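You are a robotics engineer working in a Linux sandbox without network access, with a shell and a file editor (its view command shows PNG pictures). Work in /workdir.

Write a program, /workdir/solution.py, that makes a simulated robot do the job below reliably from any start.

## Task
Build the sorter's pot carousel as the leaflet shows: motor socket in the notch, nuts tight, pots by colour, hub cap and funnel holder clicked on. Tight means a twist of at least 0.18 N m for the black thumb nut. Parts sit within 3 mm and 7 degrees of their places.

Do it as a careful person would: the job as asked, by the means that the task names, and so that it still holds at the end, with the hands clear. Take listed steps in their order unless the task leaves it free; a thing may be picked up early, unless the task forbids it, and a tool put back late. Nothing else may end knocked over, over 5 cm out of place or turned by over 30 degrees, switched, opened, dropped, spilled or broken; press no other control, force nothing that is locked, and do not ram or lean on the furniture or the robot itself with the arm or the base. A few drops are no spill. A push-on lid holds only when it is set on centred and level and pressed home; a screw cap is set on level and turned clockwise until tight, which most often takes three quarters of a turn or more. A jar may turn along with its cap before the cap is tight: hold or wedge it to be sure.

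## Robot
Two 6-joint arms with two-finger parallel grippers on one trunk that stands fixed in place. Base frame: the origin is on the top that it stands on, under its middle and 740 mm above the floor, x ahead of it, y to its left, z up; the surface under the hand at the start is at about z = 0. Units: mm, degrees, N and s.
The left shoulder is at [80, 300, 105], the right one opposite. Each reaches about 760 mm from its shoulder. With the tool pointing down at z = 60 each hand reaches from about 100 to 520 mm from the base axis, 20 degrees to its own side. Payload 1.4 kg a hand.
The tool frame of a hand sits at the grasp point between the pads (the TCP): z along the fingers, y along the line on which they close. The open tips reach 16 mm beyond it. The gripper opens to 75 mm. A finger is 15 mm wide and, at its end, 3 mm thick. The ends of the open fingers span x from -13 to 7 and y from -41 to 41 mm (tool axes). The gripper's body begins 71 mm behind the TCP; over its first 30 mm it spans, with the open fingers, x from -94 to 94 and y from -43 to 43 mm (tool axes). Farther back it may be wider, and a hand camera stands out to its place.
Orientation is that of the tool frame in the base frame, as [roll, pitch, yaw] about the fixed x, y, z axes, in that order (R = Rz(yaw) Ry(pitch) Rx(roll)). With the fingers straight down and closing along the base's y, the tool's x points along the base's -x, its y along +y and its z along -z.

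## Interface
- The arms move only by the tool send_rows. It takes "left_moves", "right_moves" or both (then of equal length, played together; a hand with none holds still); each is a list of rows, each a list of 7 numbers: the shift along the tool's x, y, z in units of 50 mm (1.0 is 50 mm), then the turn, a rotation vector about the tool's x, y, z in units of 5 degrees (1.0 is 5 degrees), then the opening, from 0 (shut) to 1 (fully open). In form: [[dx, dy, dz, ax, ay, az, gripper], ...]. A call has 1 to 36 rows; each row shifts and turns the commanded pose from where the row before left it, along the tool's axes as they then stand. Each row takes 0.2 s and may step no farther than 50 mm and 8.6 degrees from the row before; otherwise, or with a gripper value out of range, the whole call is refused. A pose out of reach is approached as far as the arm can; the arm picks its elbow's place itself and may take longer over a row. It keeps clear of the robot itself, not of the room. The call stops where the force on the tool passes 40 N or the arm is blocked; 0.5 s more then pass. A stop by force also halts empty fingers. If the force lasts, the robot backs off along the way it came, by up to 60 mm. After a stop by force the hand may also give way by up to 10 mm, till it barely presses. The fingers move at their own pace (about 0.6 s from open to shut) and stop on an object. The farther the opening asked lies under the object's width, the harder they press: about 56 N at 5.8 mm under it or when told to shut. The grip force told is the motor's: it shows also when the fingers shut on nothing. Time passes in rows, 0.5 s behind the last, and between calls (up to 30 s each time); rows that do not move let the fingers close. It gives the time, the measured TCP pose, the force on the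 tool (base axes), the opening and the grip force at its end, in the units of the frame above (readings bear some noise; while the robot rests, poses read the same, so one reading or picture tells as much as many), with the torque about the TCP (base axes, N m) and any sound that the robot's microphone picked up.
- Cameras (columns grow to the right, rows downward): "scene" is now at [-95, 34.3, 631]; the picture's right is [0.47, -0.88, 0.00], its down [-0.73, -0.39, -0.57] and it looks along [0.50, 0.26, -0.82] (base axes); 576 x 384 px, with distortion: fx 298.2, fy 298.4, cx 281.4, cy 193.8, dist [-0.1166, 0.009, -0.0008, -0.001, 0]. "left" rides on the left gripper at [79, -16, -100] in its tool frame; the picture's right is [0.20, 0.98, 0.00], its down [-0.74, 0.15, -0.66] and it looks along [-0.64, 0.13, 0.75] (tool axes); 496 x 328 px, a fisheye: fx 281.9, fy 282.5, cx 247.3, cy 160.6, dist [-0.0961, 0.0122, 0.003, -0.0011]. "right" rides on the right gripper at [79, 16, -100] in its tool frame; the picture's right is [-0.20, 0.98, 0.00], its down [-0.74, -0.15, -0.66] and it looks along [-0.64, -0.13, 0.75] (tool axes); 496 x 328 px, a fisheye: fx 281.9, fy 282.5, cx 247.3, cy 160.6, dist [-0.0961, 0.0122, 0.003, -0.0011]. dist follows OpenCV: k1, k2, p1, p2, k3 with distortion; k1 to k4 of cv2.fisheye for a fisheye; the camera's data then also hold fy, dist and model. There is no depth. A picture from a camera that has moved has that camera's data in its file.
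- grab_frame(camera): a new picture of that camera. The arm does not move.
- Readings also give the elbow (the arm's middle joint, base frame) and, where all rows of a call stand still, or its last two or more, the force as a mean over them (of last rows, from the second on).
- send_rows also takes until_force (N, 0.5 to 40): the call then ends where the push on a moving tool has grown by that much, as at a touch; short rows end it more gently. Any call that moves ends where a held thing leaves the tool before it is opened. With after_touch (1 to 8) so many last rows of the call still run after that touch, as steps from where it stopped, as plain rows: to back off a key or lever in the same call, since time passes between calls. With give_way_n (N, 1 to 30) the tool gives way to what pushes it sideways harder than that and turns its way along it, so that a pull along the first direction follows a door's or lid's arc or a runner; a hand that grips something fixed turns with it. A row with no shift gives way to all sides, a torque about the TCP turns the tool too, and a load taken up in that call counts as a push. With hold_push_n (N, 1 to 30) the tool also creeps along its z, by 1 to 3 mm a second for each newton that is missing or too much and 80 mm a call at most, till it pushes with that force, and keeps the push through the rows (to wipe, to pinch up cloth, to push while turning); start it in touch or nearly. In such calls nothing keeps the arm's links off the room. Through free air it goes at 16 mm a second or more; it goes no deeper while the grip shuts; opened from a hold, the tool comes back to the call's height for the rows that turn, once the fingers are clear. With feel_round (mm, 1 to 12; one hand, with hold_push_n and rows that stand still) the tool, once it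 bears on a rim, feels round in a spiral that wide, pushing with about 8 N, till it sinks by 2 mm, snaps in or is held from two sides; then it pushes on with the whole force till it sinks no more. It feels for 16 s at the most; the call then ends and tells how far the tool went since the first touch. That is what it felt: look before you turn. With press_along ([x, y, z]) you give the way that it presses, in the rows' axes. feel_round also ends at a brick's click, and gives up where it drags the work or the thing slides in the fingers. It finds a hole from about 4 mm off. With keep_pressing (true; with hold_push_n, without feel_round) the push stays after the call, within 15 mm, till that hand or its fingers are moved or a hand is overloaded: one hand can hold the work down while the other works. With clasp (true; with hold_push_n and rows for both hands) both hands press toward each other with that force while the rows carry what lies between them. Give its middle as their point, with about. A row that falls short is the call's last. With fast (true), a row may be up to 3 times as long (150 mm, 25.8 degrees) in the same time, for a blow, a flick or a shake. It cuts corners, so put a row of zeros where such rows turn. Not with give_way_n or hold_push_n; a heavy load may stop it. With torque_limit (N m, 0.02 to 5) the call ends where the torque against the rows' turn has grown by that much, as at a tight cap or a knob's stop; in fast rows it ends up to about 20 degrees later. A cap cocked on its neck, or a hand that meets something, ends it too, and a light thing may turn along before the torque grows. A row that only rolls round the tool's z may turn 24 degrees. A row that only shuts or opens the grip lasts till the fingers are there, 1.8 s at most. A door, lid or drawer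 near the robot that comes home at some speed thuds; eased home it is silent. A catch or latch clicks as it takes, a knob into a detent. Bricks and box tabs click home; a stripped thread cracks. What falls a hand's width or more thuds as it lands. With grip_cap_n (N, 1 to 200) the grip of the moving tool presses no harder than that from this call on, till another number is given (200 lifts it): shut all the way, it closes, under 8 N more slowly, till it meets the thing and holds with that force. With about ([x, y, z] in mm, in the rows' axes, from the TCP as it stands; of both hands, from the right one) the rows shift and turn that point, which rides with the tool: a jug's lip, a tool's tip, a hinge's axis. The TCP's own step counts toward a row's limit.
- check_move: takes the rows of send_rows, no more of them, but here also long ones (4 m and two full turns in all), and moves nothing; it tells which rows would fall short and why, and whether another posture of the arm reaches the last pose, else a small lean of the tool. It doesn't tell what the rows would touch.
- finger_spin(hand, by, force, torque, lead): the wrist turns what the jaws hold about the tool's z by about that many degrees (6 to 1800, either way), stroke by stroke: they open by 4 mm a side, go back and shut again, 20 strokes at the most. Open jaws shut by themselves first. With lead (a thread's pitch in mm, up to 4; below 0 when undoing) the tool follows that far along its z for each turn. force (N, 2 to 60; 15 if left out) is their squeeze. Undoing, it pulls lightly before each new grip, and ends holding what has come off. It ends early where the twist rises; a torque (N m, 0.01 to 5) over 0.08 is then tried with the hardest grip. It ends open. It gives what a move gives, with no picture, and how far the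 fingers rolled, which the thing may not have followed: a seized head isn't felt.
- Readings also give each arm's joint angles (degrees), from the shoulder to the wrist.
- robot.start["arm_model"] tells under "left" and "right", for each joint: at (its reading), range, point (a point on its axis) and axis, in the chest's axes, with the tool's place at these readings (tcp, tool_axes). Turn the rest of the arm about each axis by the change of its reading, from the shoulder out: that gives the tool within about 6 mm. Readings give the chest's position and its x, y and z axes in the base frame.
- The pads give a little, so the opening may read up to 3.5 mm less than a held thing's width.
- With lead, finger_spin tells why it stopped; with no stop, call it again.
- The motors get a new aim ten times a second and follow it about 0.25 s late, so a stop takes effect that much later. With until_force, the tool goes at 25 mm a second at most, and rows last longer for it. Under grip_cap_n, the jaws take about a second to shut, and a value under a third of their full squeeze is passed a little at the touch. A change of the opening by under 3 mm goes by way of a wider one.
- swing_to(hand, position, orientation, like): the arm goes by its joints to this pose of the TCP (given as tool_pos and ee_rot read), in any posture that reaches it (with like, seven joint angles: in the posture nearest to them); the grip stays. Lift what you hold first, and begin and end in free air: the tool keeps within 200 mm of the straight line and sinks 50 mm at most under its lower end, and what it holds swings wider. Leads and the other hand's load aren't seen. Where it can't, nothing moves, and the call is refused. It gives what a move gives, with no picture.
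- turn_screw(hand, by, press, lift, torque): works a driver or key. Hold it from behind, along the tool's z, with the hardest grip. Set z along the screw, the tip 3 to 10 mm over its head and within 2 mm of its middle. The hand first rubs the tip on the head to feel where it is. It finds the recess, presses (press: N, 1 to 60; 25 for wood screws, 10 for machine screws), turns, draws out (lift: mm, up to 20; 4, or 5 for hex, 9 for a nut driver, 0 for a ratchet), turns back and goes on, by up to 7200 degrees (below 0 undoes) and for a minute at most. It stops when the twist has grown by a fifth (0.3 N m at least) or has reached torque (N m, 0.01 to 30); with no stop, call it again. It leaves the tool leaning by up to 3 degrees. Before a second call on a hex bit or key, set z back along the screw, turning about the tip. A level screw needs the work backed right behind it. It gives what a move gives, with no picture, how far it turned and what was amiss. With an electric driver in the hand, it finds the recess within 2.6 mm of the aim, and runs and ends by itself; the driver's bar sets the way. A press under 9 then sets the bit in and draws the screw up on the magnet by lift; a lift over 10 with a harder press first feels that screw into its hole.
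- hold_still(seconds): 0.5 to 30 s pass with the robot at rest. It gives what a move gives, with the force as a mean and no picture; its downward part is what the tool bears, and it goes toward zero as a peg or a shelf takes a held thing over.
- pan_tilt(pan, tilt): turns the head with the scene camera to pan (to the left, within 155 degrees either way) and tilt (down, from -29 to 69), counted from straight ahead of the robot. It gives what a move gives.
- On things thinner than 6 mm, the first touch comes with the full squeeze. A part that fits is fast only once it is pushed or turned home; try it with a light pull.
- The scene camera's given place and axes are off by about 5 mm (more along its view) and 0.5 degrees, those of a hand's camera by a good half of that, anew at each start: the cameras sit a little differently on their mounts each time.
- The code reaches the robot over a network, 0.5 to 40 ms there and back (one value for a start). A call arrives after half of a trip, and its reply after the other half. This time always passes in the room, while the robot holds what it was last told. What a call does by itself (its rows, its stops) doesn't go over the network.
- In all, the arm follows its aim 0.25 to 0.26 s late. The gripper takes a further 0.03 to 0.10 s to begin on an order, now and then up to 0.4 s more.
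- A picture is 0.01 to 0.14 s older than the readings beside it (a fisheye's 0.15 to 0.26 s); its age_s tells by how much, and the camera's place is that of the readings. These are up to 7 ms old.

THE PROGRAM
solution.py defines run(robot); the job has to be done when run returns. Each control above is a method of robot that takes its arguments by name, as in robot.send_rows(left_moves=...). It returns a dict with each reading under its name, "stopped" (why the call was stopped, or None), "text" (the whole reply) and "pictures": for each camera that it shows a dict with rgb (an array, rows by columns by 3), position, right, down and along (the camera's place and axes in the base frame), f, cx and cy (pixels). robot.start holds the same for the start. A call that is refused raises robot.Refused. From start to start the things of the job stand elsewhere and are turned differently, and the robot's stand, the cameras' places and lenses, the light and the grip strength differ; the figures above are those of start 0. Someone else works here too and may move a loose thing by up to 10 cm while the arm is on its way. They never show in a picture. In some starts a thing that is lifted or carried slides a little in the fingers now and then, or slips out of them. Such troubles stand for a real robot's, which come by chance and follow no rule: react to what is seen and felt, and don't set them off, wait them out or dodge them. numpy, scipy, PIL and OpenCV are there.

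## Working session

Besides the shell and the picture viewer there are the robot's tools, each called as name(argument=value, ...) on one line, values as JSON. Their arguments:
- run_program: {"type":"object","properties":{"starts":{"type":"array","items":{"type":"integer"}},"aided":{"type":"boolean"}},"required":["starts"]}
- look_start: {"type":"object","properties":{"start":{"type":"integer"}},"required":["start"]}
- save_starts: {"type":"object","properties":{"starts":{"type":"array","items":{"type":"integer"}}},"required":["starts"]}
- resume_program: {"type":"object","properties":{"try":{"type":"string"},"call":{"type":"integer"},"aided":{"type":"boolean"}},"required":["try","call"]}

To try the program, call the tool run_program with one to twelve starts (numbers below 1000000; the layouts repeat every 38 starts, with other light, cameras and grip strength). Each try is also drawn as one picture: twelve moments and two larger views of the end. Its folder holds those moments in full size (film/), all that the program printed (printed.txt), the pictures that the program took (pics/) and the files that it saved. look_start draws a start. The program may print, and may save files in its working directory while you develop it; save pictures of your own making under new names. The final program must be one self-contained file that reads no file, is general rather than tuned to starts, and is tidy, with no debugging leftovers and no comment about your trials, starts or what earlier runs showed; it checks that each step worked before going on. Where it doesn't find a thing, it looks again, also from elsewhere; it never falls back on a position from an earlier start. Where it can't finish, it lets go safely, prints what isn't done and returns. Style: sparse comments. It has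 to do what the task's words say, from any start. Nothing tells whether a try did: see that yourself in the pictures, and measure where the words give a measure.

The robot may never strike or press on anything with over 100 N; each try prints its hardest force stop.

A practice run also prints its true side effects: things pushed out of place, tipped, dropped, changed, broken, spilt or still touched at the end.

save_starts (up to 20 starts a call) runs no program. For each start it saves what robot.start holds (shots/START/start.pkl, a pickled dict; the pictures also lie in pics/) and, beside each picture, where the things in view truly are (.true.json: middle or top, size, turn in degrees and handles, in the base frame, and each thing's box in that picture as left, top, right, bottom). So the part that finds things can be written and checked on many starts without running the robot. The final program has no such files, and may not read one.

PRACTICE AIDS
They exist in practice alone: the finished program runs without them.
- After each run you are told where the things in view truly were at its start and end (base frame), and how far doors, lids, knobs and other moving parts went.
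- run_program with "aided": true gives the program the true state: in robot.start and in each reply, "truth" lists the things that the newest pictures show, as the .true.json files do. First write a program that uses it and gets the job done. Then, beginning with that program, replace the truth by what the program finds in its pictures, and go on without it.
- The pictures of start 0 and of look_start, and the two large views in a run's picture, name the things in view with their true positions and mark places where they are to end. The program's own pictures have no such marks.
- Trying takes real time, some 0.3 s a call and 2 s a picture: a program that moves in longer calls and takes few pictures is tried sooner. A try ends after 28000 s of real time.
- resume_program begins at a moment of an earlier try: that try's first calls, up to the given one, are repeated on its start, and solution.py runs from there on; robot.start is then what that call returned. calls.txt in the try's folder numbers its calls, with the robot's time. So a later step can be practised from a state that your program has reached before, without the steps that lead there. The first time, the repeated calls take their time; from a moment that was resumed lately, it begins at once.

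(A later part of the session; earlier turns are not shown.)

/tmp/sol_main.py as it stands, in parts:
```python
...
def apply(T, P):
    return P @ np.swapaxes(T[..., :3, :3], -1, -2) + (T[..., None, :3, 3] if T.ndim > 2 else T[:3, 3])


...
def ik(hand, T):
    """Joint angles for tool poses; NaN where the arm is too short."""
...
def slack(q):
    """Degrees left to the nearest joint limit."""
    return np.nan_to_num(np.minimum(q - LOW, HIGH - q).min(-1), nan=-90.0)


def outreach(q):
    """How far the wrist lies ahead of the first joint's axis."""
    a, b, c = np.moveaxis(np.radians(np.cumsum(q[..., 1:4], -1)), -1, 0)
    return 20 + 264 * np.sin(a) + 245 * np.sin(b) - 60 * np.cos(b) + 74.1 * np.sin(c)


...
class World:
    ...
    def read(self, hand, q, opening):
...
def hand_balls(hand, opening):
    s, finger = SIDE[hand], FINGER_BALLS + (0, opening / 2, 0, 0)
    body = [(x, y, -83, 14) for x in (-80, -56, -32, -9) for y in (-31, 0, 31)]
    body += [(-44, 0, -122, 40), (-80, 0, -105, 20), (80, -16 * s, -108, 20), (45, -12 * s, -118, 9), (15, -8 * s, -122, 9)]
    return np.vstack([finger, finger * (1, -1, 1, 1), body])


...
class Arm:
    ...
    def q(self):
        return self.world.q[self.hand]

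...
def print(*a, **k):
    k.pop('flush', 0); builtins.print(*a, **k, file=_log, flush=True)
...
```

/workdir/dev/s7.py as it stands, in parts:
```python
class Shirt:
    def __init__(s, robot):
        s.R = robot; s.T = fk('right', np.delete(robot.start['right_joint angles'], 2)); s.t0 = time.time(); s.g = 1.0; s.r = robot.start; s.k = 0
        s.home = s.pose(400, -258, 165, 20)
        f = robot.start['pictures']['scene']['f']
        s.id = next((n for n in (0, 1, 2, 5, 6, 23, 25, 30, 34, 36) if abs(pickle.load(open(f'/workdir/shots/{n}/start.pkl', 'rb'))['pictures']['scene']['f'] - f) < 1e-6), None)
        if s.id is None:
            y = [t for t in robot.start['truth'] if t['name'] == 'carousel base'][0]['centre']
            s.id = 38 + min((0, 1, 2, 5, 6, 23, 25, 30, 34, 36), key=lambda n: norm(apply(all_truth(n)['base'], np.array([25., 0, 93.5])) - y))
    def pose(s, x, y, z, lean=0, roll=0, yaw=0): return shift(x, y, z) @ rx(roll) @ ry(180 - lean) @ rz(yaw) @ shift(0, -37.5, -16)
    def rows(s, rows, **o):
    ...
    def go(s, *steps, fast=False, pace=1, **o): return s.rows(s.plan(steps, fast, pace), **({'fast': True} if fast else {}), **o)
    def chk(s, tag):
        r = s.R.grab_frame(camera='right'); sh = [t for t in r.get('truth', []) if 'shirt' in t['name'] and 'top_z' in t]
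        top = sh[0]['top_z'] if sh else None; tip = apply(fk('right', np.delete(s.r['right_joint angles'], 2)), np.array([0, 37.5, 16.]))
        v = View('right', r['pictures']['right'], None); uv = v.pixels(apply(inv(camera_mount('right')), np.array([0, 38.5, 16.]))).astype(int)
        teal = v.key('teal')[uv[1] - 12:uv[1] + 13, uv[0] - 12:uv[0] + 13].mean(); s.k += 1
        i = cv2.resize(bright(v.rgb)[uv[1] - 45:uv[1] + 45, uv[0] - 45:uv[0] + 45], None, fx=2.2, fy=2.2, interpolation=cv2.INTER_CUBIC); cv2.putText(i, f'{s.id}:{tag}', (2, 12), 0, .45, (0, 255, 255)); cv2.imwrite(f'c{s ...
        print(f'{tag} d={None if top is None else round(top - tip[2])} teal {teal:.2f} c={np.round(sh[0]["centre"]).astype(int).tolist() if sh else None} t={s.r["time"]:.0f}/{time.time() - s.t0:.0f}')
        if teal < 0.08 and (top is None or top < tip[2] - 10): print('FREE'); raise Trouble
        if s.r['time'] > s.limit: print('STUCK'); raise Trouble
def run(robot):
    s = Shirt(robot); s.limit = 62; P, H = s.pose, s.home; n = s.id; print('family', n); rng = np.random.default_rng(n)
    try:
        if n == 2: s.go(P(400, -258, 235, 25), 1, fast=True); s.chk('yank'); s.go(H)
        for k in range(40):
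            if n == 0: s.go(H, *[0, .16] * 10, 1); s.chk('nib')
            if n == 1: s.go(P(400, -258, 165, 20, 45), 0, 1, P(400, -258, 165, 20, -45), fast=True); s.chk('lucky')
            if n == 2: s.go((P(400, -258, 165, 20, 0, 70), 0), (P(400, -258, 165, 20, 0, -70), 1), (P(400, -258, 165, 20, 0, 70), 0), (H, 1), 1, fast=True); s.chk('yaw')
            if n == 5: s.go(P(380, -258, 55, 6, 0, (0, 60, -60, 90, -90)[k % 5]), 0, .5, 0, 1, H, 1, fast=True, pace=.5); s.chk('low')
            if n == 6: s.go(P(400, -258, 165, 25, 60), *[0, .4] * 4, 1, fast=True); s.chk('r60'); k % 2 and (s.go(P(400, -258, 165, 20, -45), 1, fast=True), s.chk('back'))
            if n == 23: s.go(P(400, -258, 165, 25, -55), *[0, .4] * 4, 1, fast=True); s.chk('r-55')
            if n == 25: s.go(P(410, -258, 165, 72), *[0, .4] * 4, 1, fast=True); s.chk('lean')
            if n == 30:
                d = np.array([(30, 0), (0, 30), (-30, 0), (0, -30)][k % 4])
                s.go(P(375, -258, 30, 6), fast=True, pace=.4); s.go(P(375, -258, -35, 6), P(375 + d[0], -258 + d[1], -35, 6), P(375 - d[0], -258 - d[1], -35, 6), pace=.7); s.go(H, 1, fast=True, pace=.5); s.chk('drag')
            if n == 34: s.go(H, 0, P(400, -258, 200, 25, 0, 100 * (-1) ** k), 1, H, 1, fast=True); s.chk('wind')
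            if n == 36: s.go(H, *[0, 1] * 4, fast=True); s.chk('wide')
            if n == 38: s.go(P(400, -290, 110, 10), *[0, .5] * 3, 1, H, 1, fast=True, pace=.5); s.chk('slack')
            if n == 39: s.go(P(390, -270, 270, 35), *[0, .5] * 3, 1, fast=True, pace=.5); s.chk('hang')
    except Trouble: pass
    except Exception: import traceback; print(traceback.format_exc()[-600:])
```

View /workdir/view/a.png

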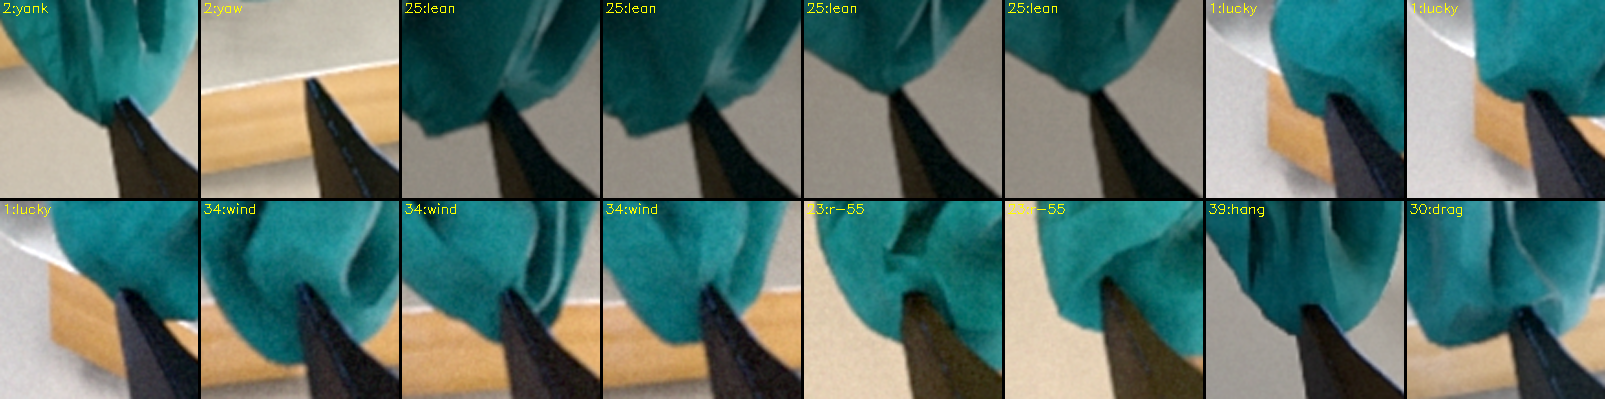

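```bash
cd /workdir && head -8 runs/027_start25/calls.txt && python3 - <<'E'
s=open('/workdir/dev/s7.py').read()
s=s[:s.index('def run(robot)')]
s=s.replace("        print(f'{tag} d={None if top is None else round(top - tip[2])} teal {teal:.2f} c={np.round(sh[0][\"centre\"]).astype(int).tolist() if sh else None} t={s.r[\"time\"]:.0f}/{time.time() - s.t0:.0f}')\n",
"        print(f'{tag} d={None if top is None else round(top - tip[2])} teal {teal:.2f} t={s.r[\"time\"]:.0f}/{time.time() - s.t0:.0f}', file=LOG, flush=True); s.tag = tag\n")
s=s.replace("print('FREE')","print('FREE', s.k, tag, s.r['time'])").replace("print('STUCK')","print('STUCK', s.k)")
s=s[:s.index("        f = robot.start['pictures']")]+s[s.index("    def pose("):]
s="LOG = open('log.txt', 'w')\n"+s+'''
    def random(s, rng, leans=(0, 72), zs=(110, 200)):
        while True:
            a = rng.uniform((leans[0], -50, -90, zs[0]), (leans[1], 55, 90, zs[1])).round()
            T = s.pose(345 + 0.7 * a[0] + rng.uniform(-20, 20), -245 + rng.uniform(-20, 20), a[3], *a[:3]); q = ik('right', T)
            B = hand_balls('right', 75); low = apply(T, B[:, :3])[:, 2] - B[:, 3]
            if slack(q) > 4 and outreach(q) > 90 and q[2] < 150 and low.min() > 90: return T, a.astype(int).tolist()
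'''
open('/workdir/dev/s8.py','w').write(s)
open('/workdir/dev/s9.py','w').write('''
def run(robot):
    s = Shirt(robot); s.limit = 40; P, H = s.pose, s.home; rng = np.random.default_rng(1)
    try:
        s.go(H, 1, fast=True, pace=.6); s.chk('down')
        s.go(P(400, -258, 165, 20, -45), 1, fast=True); s.chk('r-45')
        while True:
            (A, a), (B, b) = s.random(rng), s.random(rng)
            s.go((A, 0), (B, 1), fast=True); s.chk(f'{a}{b}')
    except Trouble: pass
    except Exception: import traceback; print(traceback.format_exc()[-300:])
''')
E
./mk s8 s9
```

```text
1 5.7 s send_rows
2 5.7 s grab_frame
3 10.7 s send_rows
4 10.7 s grab_frame
5 15.2 s send_rows
6 15.2 s grab_frame
7 20.0 s send_rows
8 20.0 s grab_frame
2263 solution.py
```

resume_program(try="027_start25", call=5, aided=true)

```text
start 25: the program ran to its end; ended at 17 s after 2 calls; force stops 0; side effects: club tee is still touched; picture: runs/028_start25/film.png
truly, at the start (base frame, mm): carousel base middle [277.0, 368.0, 94.0], turned -172.0 degrees; stepper motor middle [158.0, 216.0, 49.0], turned 128.0 degrees; motor plate middle [342.0, 102.0, 15.0], turned -90.0 degrees; turntable middle [388.0, 675.0, 15.0], turned -90.0 degrees; red sorting pot middle [52.0, 630.0, 18.0], turned 61.0 degrees; yellow sorting pot middle [324.0, 526.0, 22.0], turned 119.0 degrees; green sorting pot middle [234.0, 726.0, 22.0], turned 124.0 degrees; blue sorting pot middle [107.0, 497.0, 18.0], turned -85.0 degrees; feed funnel middle [438.0, -21.0, 31.0], turned -90.0 degrees; black thumb nut middle [177.0, 60.0, 7.0], turned 126.0 degrees; black thumb nut middle [246.0, -32.0, 11.0], turned 145.0 degrees; hub cap middle [431.0, 514.0, 12.0], turned 41.0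 degrees; funnel holder middle [435.0, 96.0, 14.0], turned -90.0 degrees; teal club t-shirt middle [345.0, -241.0, 37.0], its own corners (two of the hem, then the upper outer ends) [[412.0, -247.0, 6.0], [336.0, -265.0, 6.0], [315.0, -144.0, 5.0], [392.0, -316.0, 7.0]], the middle of its top edge [238.0, -192.0, 6.0], 18% lying open; shirt basket middle [340.0, -232.0, 40.0], turned 180.0 degrees; grey pot tray middle [350.0, 633.0, 5.0], turned -90.0 degrees
truly, at the end (base frame, mm): carousel base middle [277.0, 368.0, 94.0], turned -172.0 degrees; stepper motor middle [158.0, 216.0, 49.0], turned 128.0 degrees; motor plate middle [342.0, 102.0, 15.0], turned -90.0 degrees; turntable middle [388.0, 675.0, 15.0], turned -90.0 degrees; red sorting pot middle [52.0, 630.0, 18.0], turned 61.0 degrees; yellow sorting pot middle [324.0, 526.0, 22.0], turned 119.0 degrees; green sorting pot middle [234.0, 726.0, 22.0], turned 124.0 degrees; blue sorting pot middle [107.0, 497.0, 18.0], turned -85.0 degrees; feed funnel middle [438.0, -21.0, 31.0], turned -90.0 degrees; black thumb nut middle [177.0, 60.0, 7.0], turned 126.0 degrees; black thumb nut middle [246.0, -32.0, 11.0], turned 145.0 degrees; hub cap middle [431.0, 514.0, 12.0], turned 41.0 degrees; funnel holder middle [435.0, 96.0, 14.0], turned -90.0 degrees; teal club t-shirt middle [359.0, -249.0, 43.0], its own corners (two of the hem, then the upper outer ends) [[418.0, -260.0, 6.0], [340.0, -257.0, 6.0], [317.0, -144.0, 5.0], [392.0, -317.0, 7.0]], the middle of its top edge [237.0, -195.0, 6.0], 18% lying open; shirt basket middle [340.0, -232.0, 40.0], turned 180.0 degrees; grey pot tray middle [350.0, 633.0, 5.0], turned -90.0 degrees
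xt(i, f'{s.id}:{tag}', (2, 12), 0, .45, (0, 255, 255)); cv2.imwrite(f'c{s.k:02d}.png', i)
                                                                                                                                                        ^^^^
AttributeError: 'Shirt' object has no attribute 'id'
```

```bash
cd /workdir && ls && wc -l prog/*.py && cat mk
```

```text
dev
go
mk
pics
prog
runs
shots
solution.py
src
start0
tools
view
   170 prog/10_geom.py
   238 prog/20_shapes.py
   222 prog/30_view.py
   220 prog/40_world.py
   263 prog/45_find.py
   289 prog/50_plan.py
   109 prog/60_arm.py
   200 prog/70_body.py
   444 prog/80_job.py
  2155 total
#!/bin/bash
# ./mk  -> final ; ./mk NAME -> with dev hooks and dev/NAME.py
cd /workdir
if [ -z "$1" ]; then cat prog/*.py | grep -vE "^ *self\.(trace|mark)\(" > solution.py; else (cat prog/*.py dev/util.py; for n in "$@"; do echo; cat dev/$n.py; done) > solution.py; fi
python3 -c "import ast;ast.parse(open('solution.py').read())" && wc -l solution.py
```

```bash
cd /workdir && cat prog/80_job.py
```

```text
# ---------------------------------------------------------------- picking, placing and the whole job

UP = np.array([0, 0, 1.0])
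SEARCH = [(0, 0)] * 2 + [p[:2] for r, n in ((0.8, 4), (1.6, 6)) for p in ring(r, 0, n=n)]
STUD_SEARCH = [(0, 1.0), (0, -1.0), (1.8, 0), (-1.8, 0)] + [p[:2] for p in ring(2.7, 0, n=8)[[1, 5, 3, 7, 0, 4, 2, 6]]]
PUSHES = {'cap': Grip((0, 0, 16), 0, -2), 'holder': Grip((0, 0, 20), 13, -2, range(0, 360, 90))}
STEP = 7.5


class Job(Body):
    def __init__(self, robot):
        super().__init__(robot)
        self.done, self.barred, self.stops = [], [], 0

    def approach(self, part, hand, grasp, opening):
        """Brings the open fingers round a part, with a look at each stage. Tells whether it stayed in its place."""
        world = self.world
        self.park(OTHER[hand])
        self.arms[hand].opening = opening
        for back, rise in ((0, 75), (22, 0)):
            self.travel(hand, self.over(hand, world.pose(part) @ grasp, rise, back), settle=not rise)
            if part.parent is not None:
                self.see_assembly(hand, part)
            elif not self.sight(hand, part):
                return False
        room = Room(world, hand, [part])
        q = room.joints(world.pose(part) @ grasp)
        if part.parent is None and (slack(q) < 0.5 or np.min(room.clearance(q, opening)) < -2):
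            return False
        for limit in (1.5, 2.5, 4):
            self.reach(hand, world.pose(part) @ grasp)
            self.look(hand, part)
            miss = norm(untwist(world.between(part, hand)[0] @ inv(grasp))[:3])
            self.trace('round', miss)
            if miss < limit:
                return True
        raise Trouble(f'the fingers do not get round the {part.name}')

    def see_assembly(self, hand, *wanted):
        """Looks at some parts and at the base, which must be in its place if it is in sight."""
        world, base = self.world, self.world.parts['base']
        scores = self.look(hand, base, *wanted)
        built = [part for part in world.family(base) if part in scores]
        if max(scores[part] for part in built) < 0.6 and any(world.in_sight(self.view, part) for part in built):
            raise Lost(base)
        return scores

    def pick(self, part, hand, grip, grasp):
        world, arm = self.world, self.arms[hand]
        if not self.approach(part, hand, grasp, min(grip.width + SPREAD, 75)):
            return False
        arm.grip(0)
        self.trace('gripped', world.opening[hand], grip.width)
        if abs(world.opening[hand] + 1 - grip.width) > 3.5:
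            arm.grip(min(grip.width + SPREAD, 75))
            raise Trouble(f'the fingers missed the {part.name}')
        world.attach(part, hand)
        world.loosen(part, (0.7, 1.5, 0.5, 1.5, 1, 1.5))
        world.centre(part, hand, grip.point)
        self.lift(hand, LIFT)
        self.see_held(hand)
        return True

    def lift(self, hand, rise):
        arm, room, tool = self.arms[hand], Room(self.world, hand), self.world.pose(hand)
        way = room.joints(shift(0, 0, np.linspace(0, rise, 2 + int(rise / 15))) @ tool)
        way = np.clip(arm.q + way[1:] - way[0], LOW + 2, HIGH - 2)
        if not arm.send(arm.glide(way[np.isfinite(way).all(1)], 0.5), rest=2):
            raise Trouble(f'the {hand} arm was stopped')

    def see_held(self, hand, scores=None):
        """Makes sure of how the held part sits, looking wider if it has slid."""
        part = self.world.held(hand)
        if not (scores or self.look(hand, part))[part]:
            self.trace('slid?')
            self.world.see(self.view, part, 2.5 * SLID)

    def seat(self, part):
        """The part that carries this one, and the place on it."""
        parts, name = self.world.parts, sort_of(part)
        host = parts[{'turntable': 'motor', 'cap': 'turntable', 'pot': 'turntable', 'funnel': 'holder'}.get(name, 'base')]
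        seat = inv(SEATS.get(host.name, np.eye(4))) @ SEATS[part.name]
        if name == 'pot':
            seat = rz(-90 * np.round(heading(self.world.between(parts['base'], host)[0]) / 90)) @ seat
        return host, seat

    def ease(self, hand, goals, rise):
        """The cost of setting the held part down at each of these poses."""
        room, part = Room(self.world, hand), self.world.held(hand)
        tool = goals @ inv(self.world.between(hand, part)[0])
        q = [room.joints(T) for T in (tool, shift(0, 0, rise) @ tool, tool @ shift(0, 0, -22))]
        cost = strain(q[0], 1) + 0.3 * strain(q[1], -4) + 0.1 * strain(q[2], -6)
        for k in range(3):
            ok = np.isfinite(cost)
            if ok.any():
                tips, rest = room.clearance(q[k][ok], min(self.world.opening[hand] + SPREAD, 75))
                cost[ok] += squeeze(np.maximum(tips, 0.3 + np.minimum(tips + 2.5, 0)), rest) * (0.3 if k else 1)
        return cost

    def best_turn(self, part, hand, goal, rise):
        """Of the yaws that look alike, the one that suits the arm best."""
        turns = np.arange(0, 360, 360 // (part.kind.turns or 72))
        cost = self.ease(hand, goal @ rz(turns), rise)
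        if not np.isfinite(cost.min()):
            raise Trouble(f'the {part.name} cannot be set down as it is held')
        if sort_of(part) == 'nut':
            cost = cost + 0.2 * sum(np.minimum(np.roll(cost, k), 4) for k in range(1, 13))
        return rz(turns[np.argmin(cost)])

    def set_down(self, part, hand, goal=None):
        """Puts the held part on the table: at the goal, or else wherever that is easiest."""
        world, arm = self.world, self.arms[hand]
        if goal is None:
            poses, _, extra = staging(world, Room(world, hand), part)
            cost = extra + self.ease(hand, poses, LIFT) + norm(poses[:, :3, 3] - world.pose(part)[:3, 3], axis=1) / 300
            goal = poses[np.argmin(cost)]
        goal = goal @ self.best_turn(part, hand, goal, LIFT)

        def tool(height):
            return shift(0, 0, height) @ goal @ inv(world.between(hand, part)[0])

        self.travel(hand, self.over(hand, tool(10), 30))
        self.see_held(hand)
        self.reach(hand, tool(6), 2.5)
        arm.send(arm.glide([world.joints(hand, tool(-3))], 0.15), rest=2)
        T = world.pose(part)
        T = shift(*T[:2, 3] - goal[:2, 3], 0) @ goal
        world.put(part, T, doubts(world, part, T) * (0.4, 0.4, 1, 1, 1, 0.4))
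        self.back_off(hand)
        part.sure &= part.name != 'funnel'
        self.sight(hand, part)

    def back_off(self, hand):
        world, arm = self.world, self.arms[hand]
        arm.opening = min(world.opening[hand] + SPREAD, 75) if arm.opening == 0 else arm.opening
        arm.send([arm.q + arm.sag(arm.q)], rest=4)
        arm.send(arm.glide([self.over(hand, world.pose(hand), 0, 22)], 0.4), rest=2)

    def aligned(self, part, hand, host, seat, height, aside=(0, 0)):
        """The tool pose that has the held part over its seat."""
        return self.world.pose(host) @ seat @ shift(*aside, height) @ inv(self.world.between(hand, part)[0])

    def misfit(self, part, hand, host, seat):
        """Looks how far the held part is from its seat."""
        self.see_held(hand, self.see_assembly(hand, part, host))
        return untwist(inv(seat) @ self.world.between(host, part)[0])

    def dip(self, hand, tool, depth):
        """Comes to rest just over a tool pose, then sinks softly by the shoulder alone, which keeps the aim."""
        arm, q = self.arms[hand], self.world.joints(hand, tool)
        nod = np.eye(6)[1] / jacobian(hand, q, fk(hand, q)[:3, 3])[2, 1]
        if not arm.settle([q + 5 * nod], 0.4, 0.5):
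            raise Trouble(f'the {hand} arm was stopped')
        arm.send([arm.aim - k * nod + np.eye(6)[1] * FRICTION for k in np.linspace(3, 5 + depth, 4)], rest=2)

    def insert(self, part, hand, host, seat):
        """Lowers the held part through each place where it may catch, looking and trying aside until it passes."""
        job, gates = (part, hand, host, seat), GATES[sort_of(part)]
        for rise in (40, 8):
            self.travel(hand, self.over(hand, self.aligned(*job, gates[0] + 6), rise), settle=rise < 10)
            self.misfit(*job)
        if sort_of(part) == 'nut':
            return self.feel_stud(*job)
        depth = {'holder': 12, 'pot': 6}.get(sort_of(part), 8)
        for gate in gates:
            for aside in SEARCH:
                self.dip(hand, self.aligned(*job, gate, aside), depth)
                error = self.misfit(*job)
                self.trace('gate', gate, aside, error)
                if error[2] < gate - min(0.42 * depth, 3.3):
                    break
            else:
                raise Trouble(f'the {part.name} does not go in')
        if sort_of(part) != 'pot':
            arm, centred = self.arms[hand], norm(self.world.between(part, hand)[0][:2, 3]) < 25
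            arm.send(arm.glide([self.world.joints(hand, self.aligned(*job, 0))], 0.2), rest=1)
            self.press(hand, self.aligned(*job, 0), self.world.pose(host) @ seat, 28 if part.name in PUSHES and centred else 5)

    def feel_stud(self, *job):
        """Sets the held nut on its stud with different aims, until the stud draws it to the same spot twice."""
        landings, gate = [], GATES['nut'][0]
        for aside in np.array(STUD_SEARCH):
            self.dip(job[1], self.aligned(*job, gate, aside), 4)
            error = self.misfit(*job)[:3]
            self.trace('gate', gate, aside, error)
            if norm(error[:2]) < 3.5 and abs(error[2] - gate + 1) < 2:
                if any(norm(error - spot) < 0.7 and norm(aside - aim) > 1.6 for aim, spot in landings):
                    return
                landings.append((aside, error))
        raise Trouble(f'the {job[0].name} does not go on its stud')

    def press(self, hand, tool, T, most):
        """Bears down at the origin of T, ever harder up to a force or until something clicks."""
        arm, q = self.arms[hand], self.world.joints(hand, tool)
        point = (fk(hand, q) @ inv(tool) @ T)[:3, 3]
        for force in np.linspace(0, most, 1 + int(np.ceil(most / 6)))[1:]:
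            if self.world.sound == 'snap' and most > 6 or not arm.send(np.linspace(arm.aim, arm.pushing(q, point, -force * UP), 4)[1:], rest=2):
                break
            self.trace('press', force, arm.miss(q), self.world.sound)
        arm.send(np.linspace(arm.aim, arm.pushing(q, point, -UP), 4)[1:], rest=1)

    def push_home(self, part):
        """Clicks a part on that sits in its place, with the finger tips."""
        world, push = self.world, PUSHES[part.name]
        grasps = Grasps(part, [push])
        cost = np.array([grasps.costs(Room(world, hand, [part], parked=True), world.pose(part), 5) for hand in world.hands])
        if not np.isfinite(cost.min()):
            raise Trouble(f'no hand can press the {part.name} home')
        h, k = np.unravel_index(np.argmin(cost), cost.shape)
        hand, tool = world.hands[h], shift(0, 0, 6 * abs(np.sin(np.radians(grasps.lean[k])))) @ grasps.pose[k]
        self.approach(part, hand, tool, push.width + 3.0)
        world.sound, seat = None, self.seat(part)[1]
        seat = seat @ rz(heading(inv(seat) @ world.between(part.parent, part)[0]))
        self.press(hand, world.pose(part.parent) @ seat @ shift(0, 0, -1) @ tool, world.pose(part) @ shift(*push.point), 28)
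        if self.release(part, hand, part.parent, seat) > 0.8 and world.sound != 'snap':
            raise Trouble(f'the {part.name} does not click')

    def release(self, part, hand, host, seat):
        """Lets go and checks, in doubt also from elsewhere, that the part sits in its place. Gives its height over it."""
        world = self.world
        proud = GATES[part.name][0] - 7 if part.name in PUSHES and world.sound != 'snap' else 0
        world.attach(part, host)
        world.loosen(part, (1, 1, 1.5 + proud / 2, 1.5, 1.5, 1.5))
        world.tie(host, part, seat, (2, 2, 2 + proud, 3, 3, 3))
        self.back_off(hand)
        for again in (False, True):
            seen = self.see_assembly(self.behold(self.middle(part), far=70) if again else hand, part)[part]
            error = untwist(inv(seat) @ world.between(host, part)[0])
            self.trace('released', seen, error)
            turn = abs(error[5]) if part.kind.turns else 0
            if seen and norm(error[:2]) < 3 and error[2] < 4.5 + proud and max(norm(error[3:5]), turn) < 6.5:
                world.tie(host, part, seat, (0.6, 0.6, 0.2 + 2 * proud, 0.2, 0.2, 1.2))
                return error[2]
            world.loosen(part, (2, 2, 2, 4, 4, 4))
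        world.attach(part, None)
        raise Trouble(f'the {part.name} does not sit in its place')

    def free_turns(self, nut, hand, tool):
        """Which of these tool poses round a nut, given from its seat, are clear at both ends of its thread."""
        room, free = Room(self.world, hand, [nut], parked=True), np.ones(len(tool), bool)
        for height in (0, 6):
            q = room.joints(self.world.pose(self.world.parts['base']) @ SEATS[nut.name] @ shift(0, 0, height) @ tool)
            free &= np.isfinite(strain(q)) & (slack(q) > 5) & (np.abs(q[:, 4] - 90) < 55)
            for opening in (25, 37):
                if free.any():
                    tips, rest = room.clearance(q[free], opening)
                    free[free] = (tips > 1.5) & (rest > 5)
        return free

    def stroke(self, nut, hand):
        """The worth of the best clockwise stroke that a hand can make round a nut, and its tool poses from the seat."""
        best = (0.0, None)
        for lean in (0, 6, -6, 12, -12, 18, 24, 30, 36):
            tool = nut.kind.grips[0].pose(np.arange(360, 0, -STEP), lean)
            free = np.tile(self.free_turns(nut, hand, tool), 2)
            runs = [np.argmin(np.r_[free[k:k + 19], False]) for k in range(len(tool))]
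            k = int(np.argmax(runs))
            worth = runs[k] * STEP / (1 + abs(lean) / 25)
            if runs[k] > 3 and worth > best[0]:
                best = worth, np.roll(tool, -k, 0)[:runs[k]]
        return best

    def sweep(self, hand, opening, poses, **options):
        """Sets the fingers, then goes through tool poses that lie a step apart."""
        arm, way = self.arms[hand], np.array([self.world.joints(hand, T) for T in poses])
        lead = 0.8 * FRICTION * np.clip(np.diff([arm.q, *way], axis=0) / 0.2, -1, 1)
        first, arm.opening = [arm.aim] * (opening != arm.opening), opening
        return arm.send(first + [q + arm.sag(q) + d for q, d in zip(way, lead)], rest=1, **options)

    def start_nut(self, nut, hand):
        """Gives a nut that is held on its stud the first turn."""
        world, base = self.world, self.world.parts['base']
        now = inv(SEATS[nut.name]) @ world.between(base, nut)[0]
        tool = rz(heading(now) - STEP * np.arange(1, 13)) @ inv(world.between(hand, nut)[0])
        count = np.argmin(np.r_[self.free_turns(nut, hand, tool), False])
        if count:
            self.sweep(hand, 0, world.pose(base) @ SEATS[nut.name] @ shift(0, 0, now[2, 3] - 2) @ tool[:count])
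        self.trace('started', count)

    def whirl(self, hand, poses, most):
        """Quick strokes through the poses and back, up to so many degrees. Gives the degrees, or 0 if it was stopped."""
        arm, span = self.arms[hand], (len(poses) - 1) * STEP
        way = np.array([self.world.joints(hand, T) for T in poses])
        way = np.array([np.interp(np.linspace(0, span, 1 + len(way) // 2), STEP * np.arange(len(way)), q) for q in way.T]).T
        aims, lead = way + [arm.sag(q) for q in way], 0.8 * FRICTION * np.clip(np.gradient(way, axis=0) / 0.4, -1, 1)
        count = int(np.clip(most / span, 1, 17 // len(way)))
        rows, openings = [*aims + lead, *(aims - lead)[::-1]] * count, [37] + ([21.5] * len(way) + [37] * len(way)) * count
        return count * span * arm.send(rows, 1, openings[:len(rows)], fast=True, torque_limit=0.3)

    def tighten(self, nut):
        """Turns a nut down in strokes, quick ones first, until the twist stops the hand twice in a row."""
        world, base, seat = self.world, self.world.parts['base'], SEATS[nut.name]
        plans = {hand: self.stroke(nut, hand) for hand in world.hands}
        hand = max(plans, key=lambda h: plans[h][0] * (1.4 if h == self.view.camera else 1))
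        arm, tool = self.arms[hand], plans[hand][1]
        if tool is None:
            raise Trouble(f'no hand can turn the {nut.name}')
        self.trace('stroke', hand, len(tool) * STEP, plans[hand][0])
        world.attach(nut, base, -heading(world.between(base, nut)[0]))
        self.approach(nut, hand, tool[0], 37)
        stops = 0
        for count in range(45):
            height = max((inv(seat) @ world.between(base, nut)[0])[2, 3], 0)
            poses = world.pose(base) @ seat @ shift(0, 0, height - 0.3) @ tool
            if count % 4 == 3 and not arm.adrift:
                arm.swing(arm.aim)
            turned = self.whirl(hand, poses, (height - 0.5) * 360) if height > 0.8 and not arm.adrift else None
            if not turned:
                if arm.adrift:
                    self.sweep(hand, 37, poses[:self.nearest(hand, poses) + 1][::-1])
                    arm.swing(arm.aim)
                through = self.sweep(hand, 0, poses[1:], torque_limit=0.25)
                stopped, gripped = not through and 'torque' in str(arm.reply['stopped']), world.opening[hand]
                at = self.nearest(hand, poses)
                turned, stops = at * STEP, (stops + 1) * (stopped and height < 1)
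                self.trace('turn', at, height, world.opening[hand], arm.reply[hand + '_ft_torque'])
                self.sweep(hand, 37, poses[:at + 1][::-1] if stops < 2 else poses[at:at + 1])
                if abs(gripped - 24.5) > 3.5:
                    raise Trouble(f'the fingers missed the {nut.name}')
            world.put(nut, seat @ shift(0, 0, max(height - turned / 360, 0)), (0.1, 0.1, 0.3, 0.1, 0.1, 0.1), base)
            world.loosen(base, (1, 1, 0.02, 0.02, 0.02, 1))
            world.loosen(world.parts['plate'], (0.3, 0.3, 0.02, 0.02, 0.02, 0.3))
            if stops == 2:
                self.back_off(hand)
                self.see_assembly(hand, nut)
                self.trace('tight', untwist(inv(seat) @ world.between(base, nut)[0]))
                return
            if turned > 60 or stops or count % 3 == 0:
                self.see_assembly(hand, nut)
                self.trace('whirled', turned, height, untwist(inv(seat) @ world.between(base, nut)[0])[2], untwist(world.pose(base))[[0, 1, 5]], untwist(inv(tool[0]) @ world.between(nut, hand)[0]))
        raise Trouble(f'the {nut.name} does not get tight')

    def nearest(self, hand, poses):
        return int(np.argmin(norm(poses[:, :3, :3] - self.world.pose(hand)[:3, :3], axis=(1, 2))))

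    def advance(self, part):
        """Takes the next step toward having a part mounted. Tells whether it is done."""
        world, base = self.world, self.world.parts['base']
        for thing in (base, part):
            if thing.T is None:
                self.locate(thing)
        host, seat = self.seat(part)
        if part.parent is host:
            (self.tighten if sort_of(part) == 'nut' else self.push_home)(part)
            return True
        if part.parent not in SIDE:
            if not part.sure and part.name in ('motor', 'funnel'):
                self.inspect(part)
            hand, grip, grasp, stop = next_leg(world, part, world.pose(host) @ seat, self.barred, 5 * 2 ** self.stops)
            self.trace('leg', part.name, hand, stop is not None)
            self.barred.append((hand, world.pose(part) @ grasp))
            if not self.pick(part, hand, grip, grasp):
                self.barred.pop()
                return False
            if stop is not None:
                self.set_down(part, hand, stop)
                self.barred, self.stops = [], self.stops + 1
                return False
        hand = part.parent
        seat = seat @ self.best_turn(part, hand, world.pose(host) @ seat, GATES[sort_of(part)][0] + 6)
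        if part.name in PUSHES:
            world.sound = None
        self.insert(part, hand, host, seat)
        if sort_of(part) == 'nut':
            self.start_nut(part, hand)
            seat = seat @ shift(0, 0, 5.5)
        self.release(part, hand, host, seat)
        return sort_of(part) != 'nut' and (world.sound == 'snap' or part.name not in PUSHES)

    def recover(self, trouble):
        """Frees the hands after some trouble, and finds again what is lost."""
        world = self.world
        for hand in world.hands:
            part = world.held(hand)
            if part:
                self.lift(hand, 30)
                if not isinstance(trouble, Lost):
                    self.set_down(part, hand)
            elif np.min(Room(world, hand).clearance(self.arms[hand].q, self.spread(hand))) < 8:
                self.back_off(hand)
        if isinstance(trouble, Lost):
            hand = self.view.camera
            self.lift(hand, 50)
            self.look(hand)
            trouble.part.sure = False
            if not find(world, [self.view], trouble.part, self.middle(trouble.part)):
                self.locate(trouble.part)

    def mount(self, part):
        """Works on a part until it is mounted, or gives up with the last trouble."""
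        trouble, troubles = None, []
        self.barred, self.stops = [], 0
        for _ in range(18):
            try:
                if trouble:
                    self.recover(trouble)
                    if troubles.count(str(trouble)) == 2 and part.parent is None and part.T is not None:
                        self.inspect(part)
                    trouble = None
                if self.advance(part):
                    return
            except (Trouble, self.robot.Refused, np.linalg.LinAlgError) as error:
                self.trace('TROUBLE', error)
                trouble = error
                troubles.append(str(error))
                if troubles.count(str(error)) > (1 if 'nowhere' in str(error) else 4):
                    break
        raise Trouble(f'the {part.name} could not be mounted ({troubles[-1] if troubles else "it takes too many steps"})')

    def build(self):
        for arm in self.arms.values():
            arm.swing(arm.q + (0, -6, -10, -3, 0, 0))
        self.survey()
        for name in SEATS:
            self.mark(name)
            self.mount(self.world.parts[name])
            if self.world.sound == 'pop':
                self.mount(self.world.parts['holder' if 'holder' in self.done else 'cap'])
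            self.done.append(name)
        self.mark('end')

    def leave(self, hand):
        """Puts down what the hand still holds and takes it out of the way."""
        part = self.world.held(hand)
        try:
            if part:
                self.set_down(part, hand)
            self.park(hand)
        except (Trouble, self.robot.Refused) as error:
            print(f'The {hand} hand is not parked: {error}.')


def run(robot):
    job = Job(robot)
    try:
        job.build()
    except (Trouble, robot.Refused) as error:
        print(f'Stopped: {error}.')
    for hand in job.world.hands:
        job.leave(hand)
    missing = [name for name in SEATS if name not in job.done]
    print(f'Not done: {", ".join(missing)}.' if missing else 'The carousel is built.')
```

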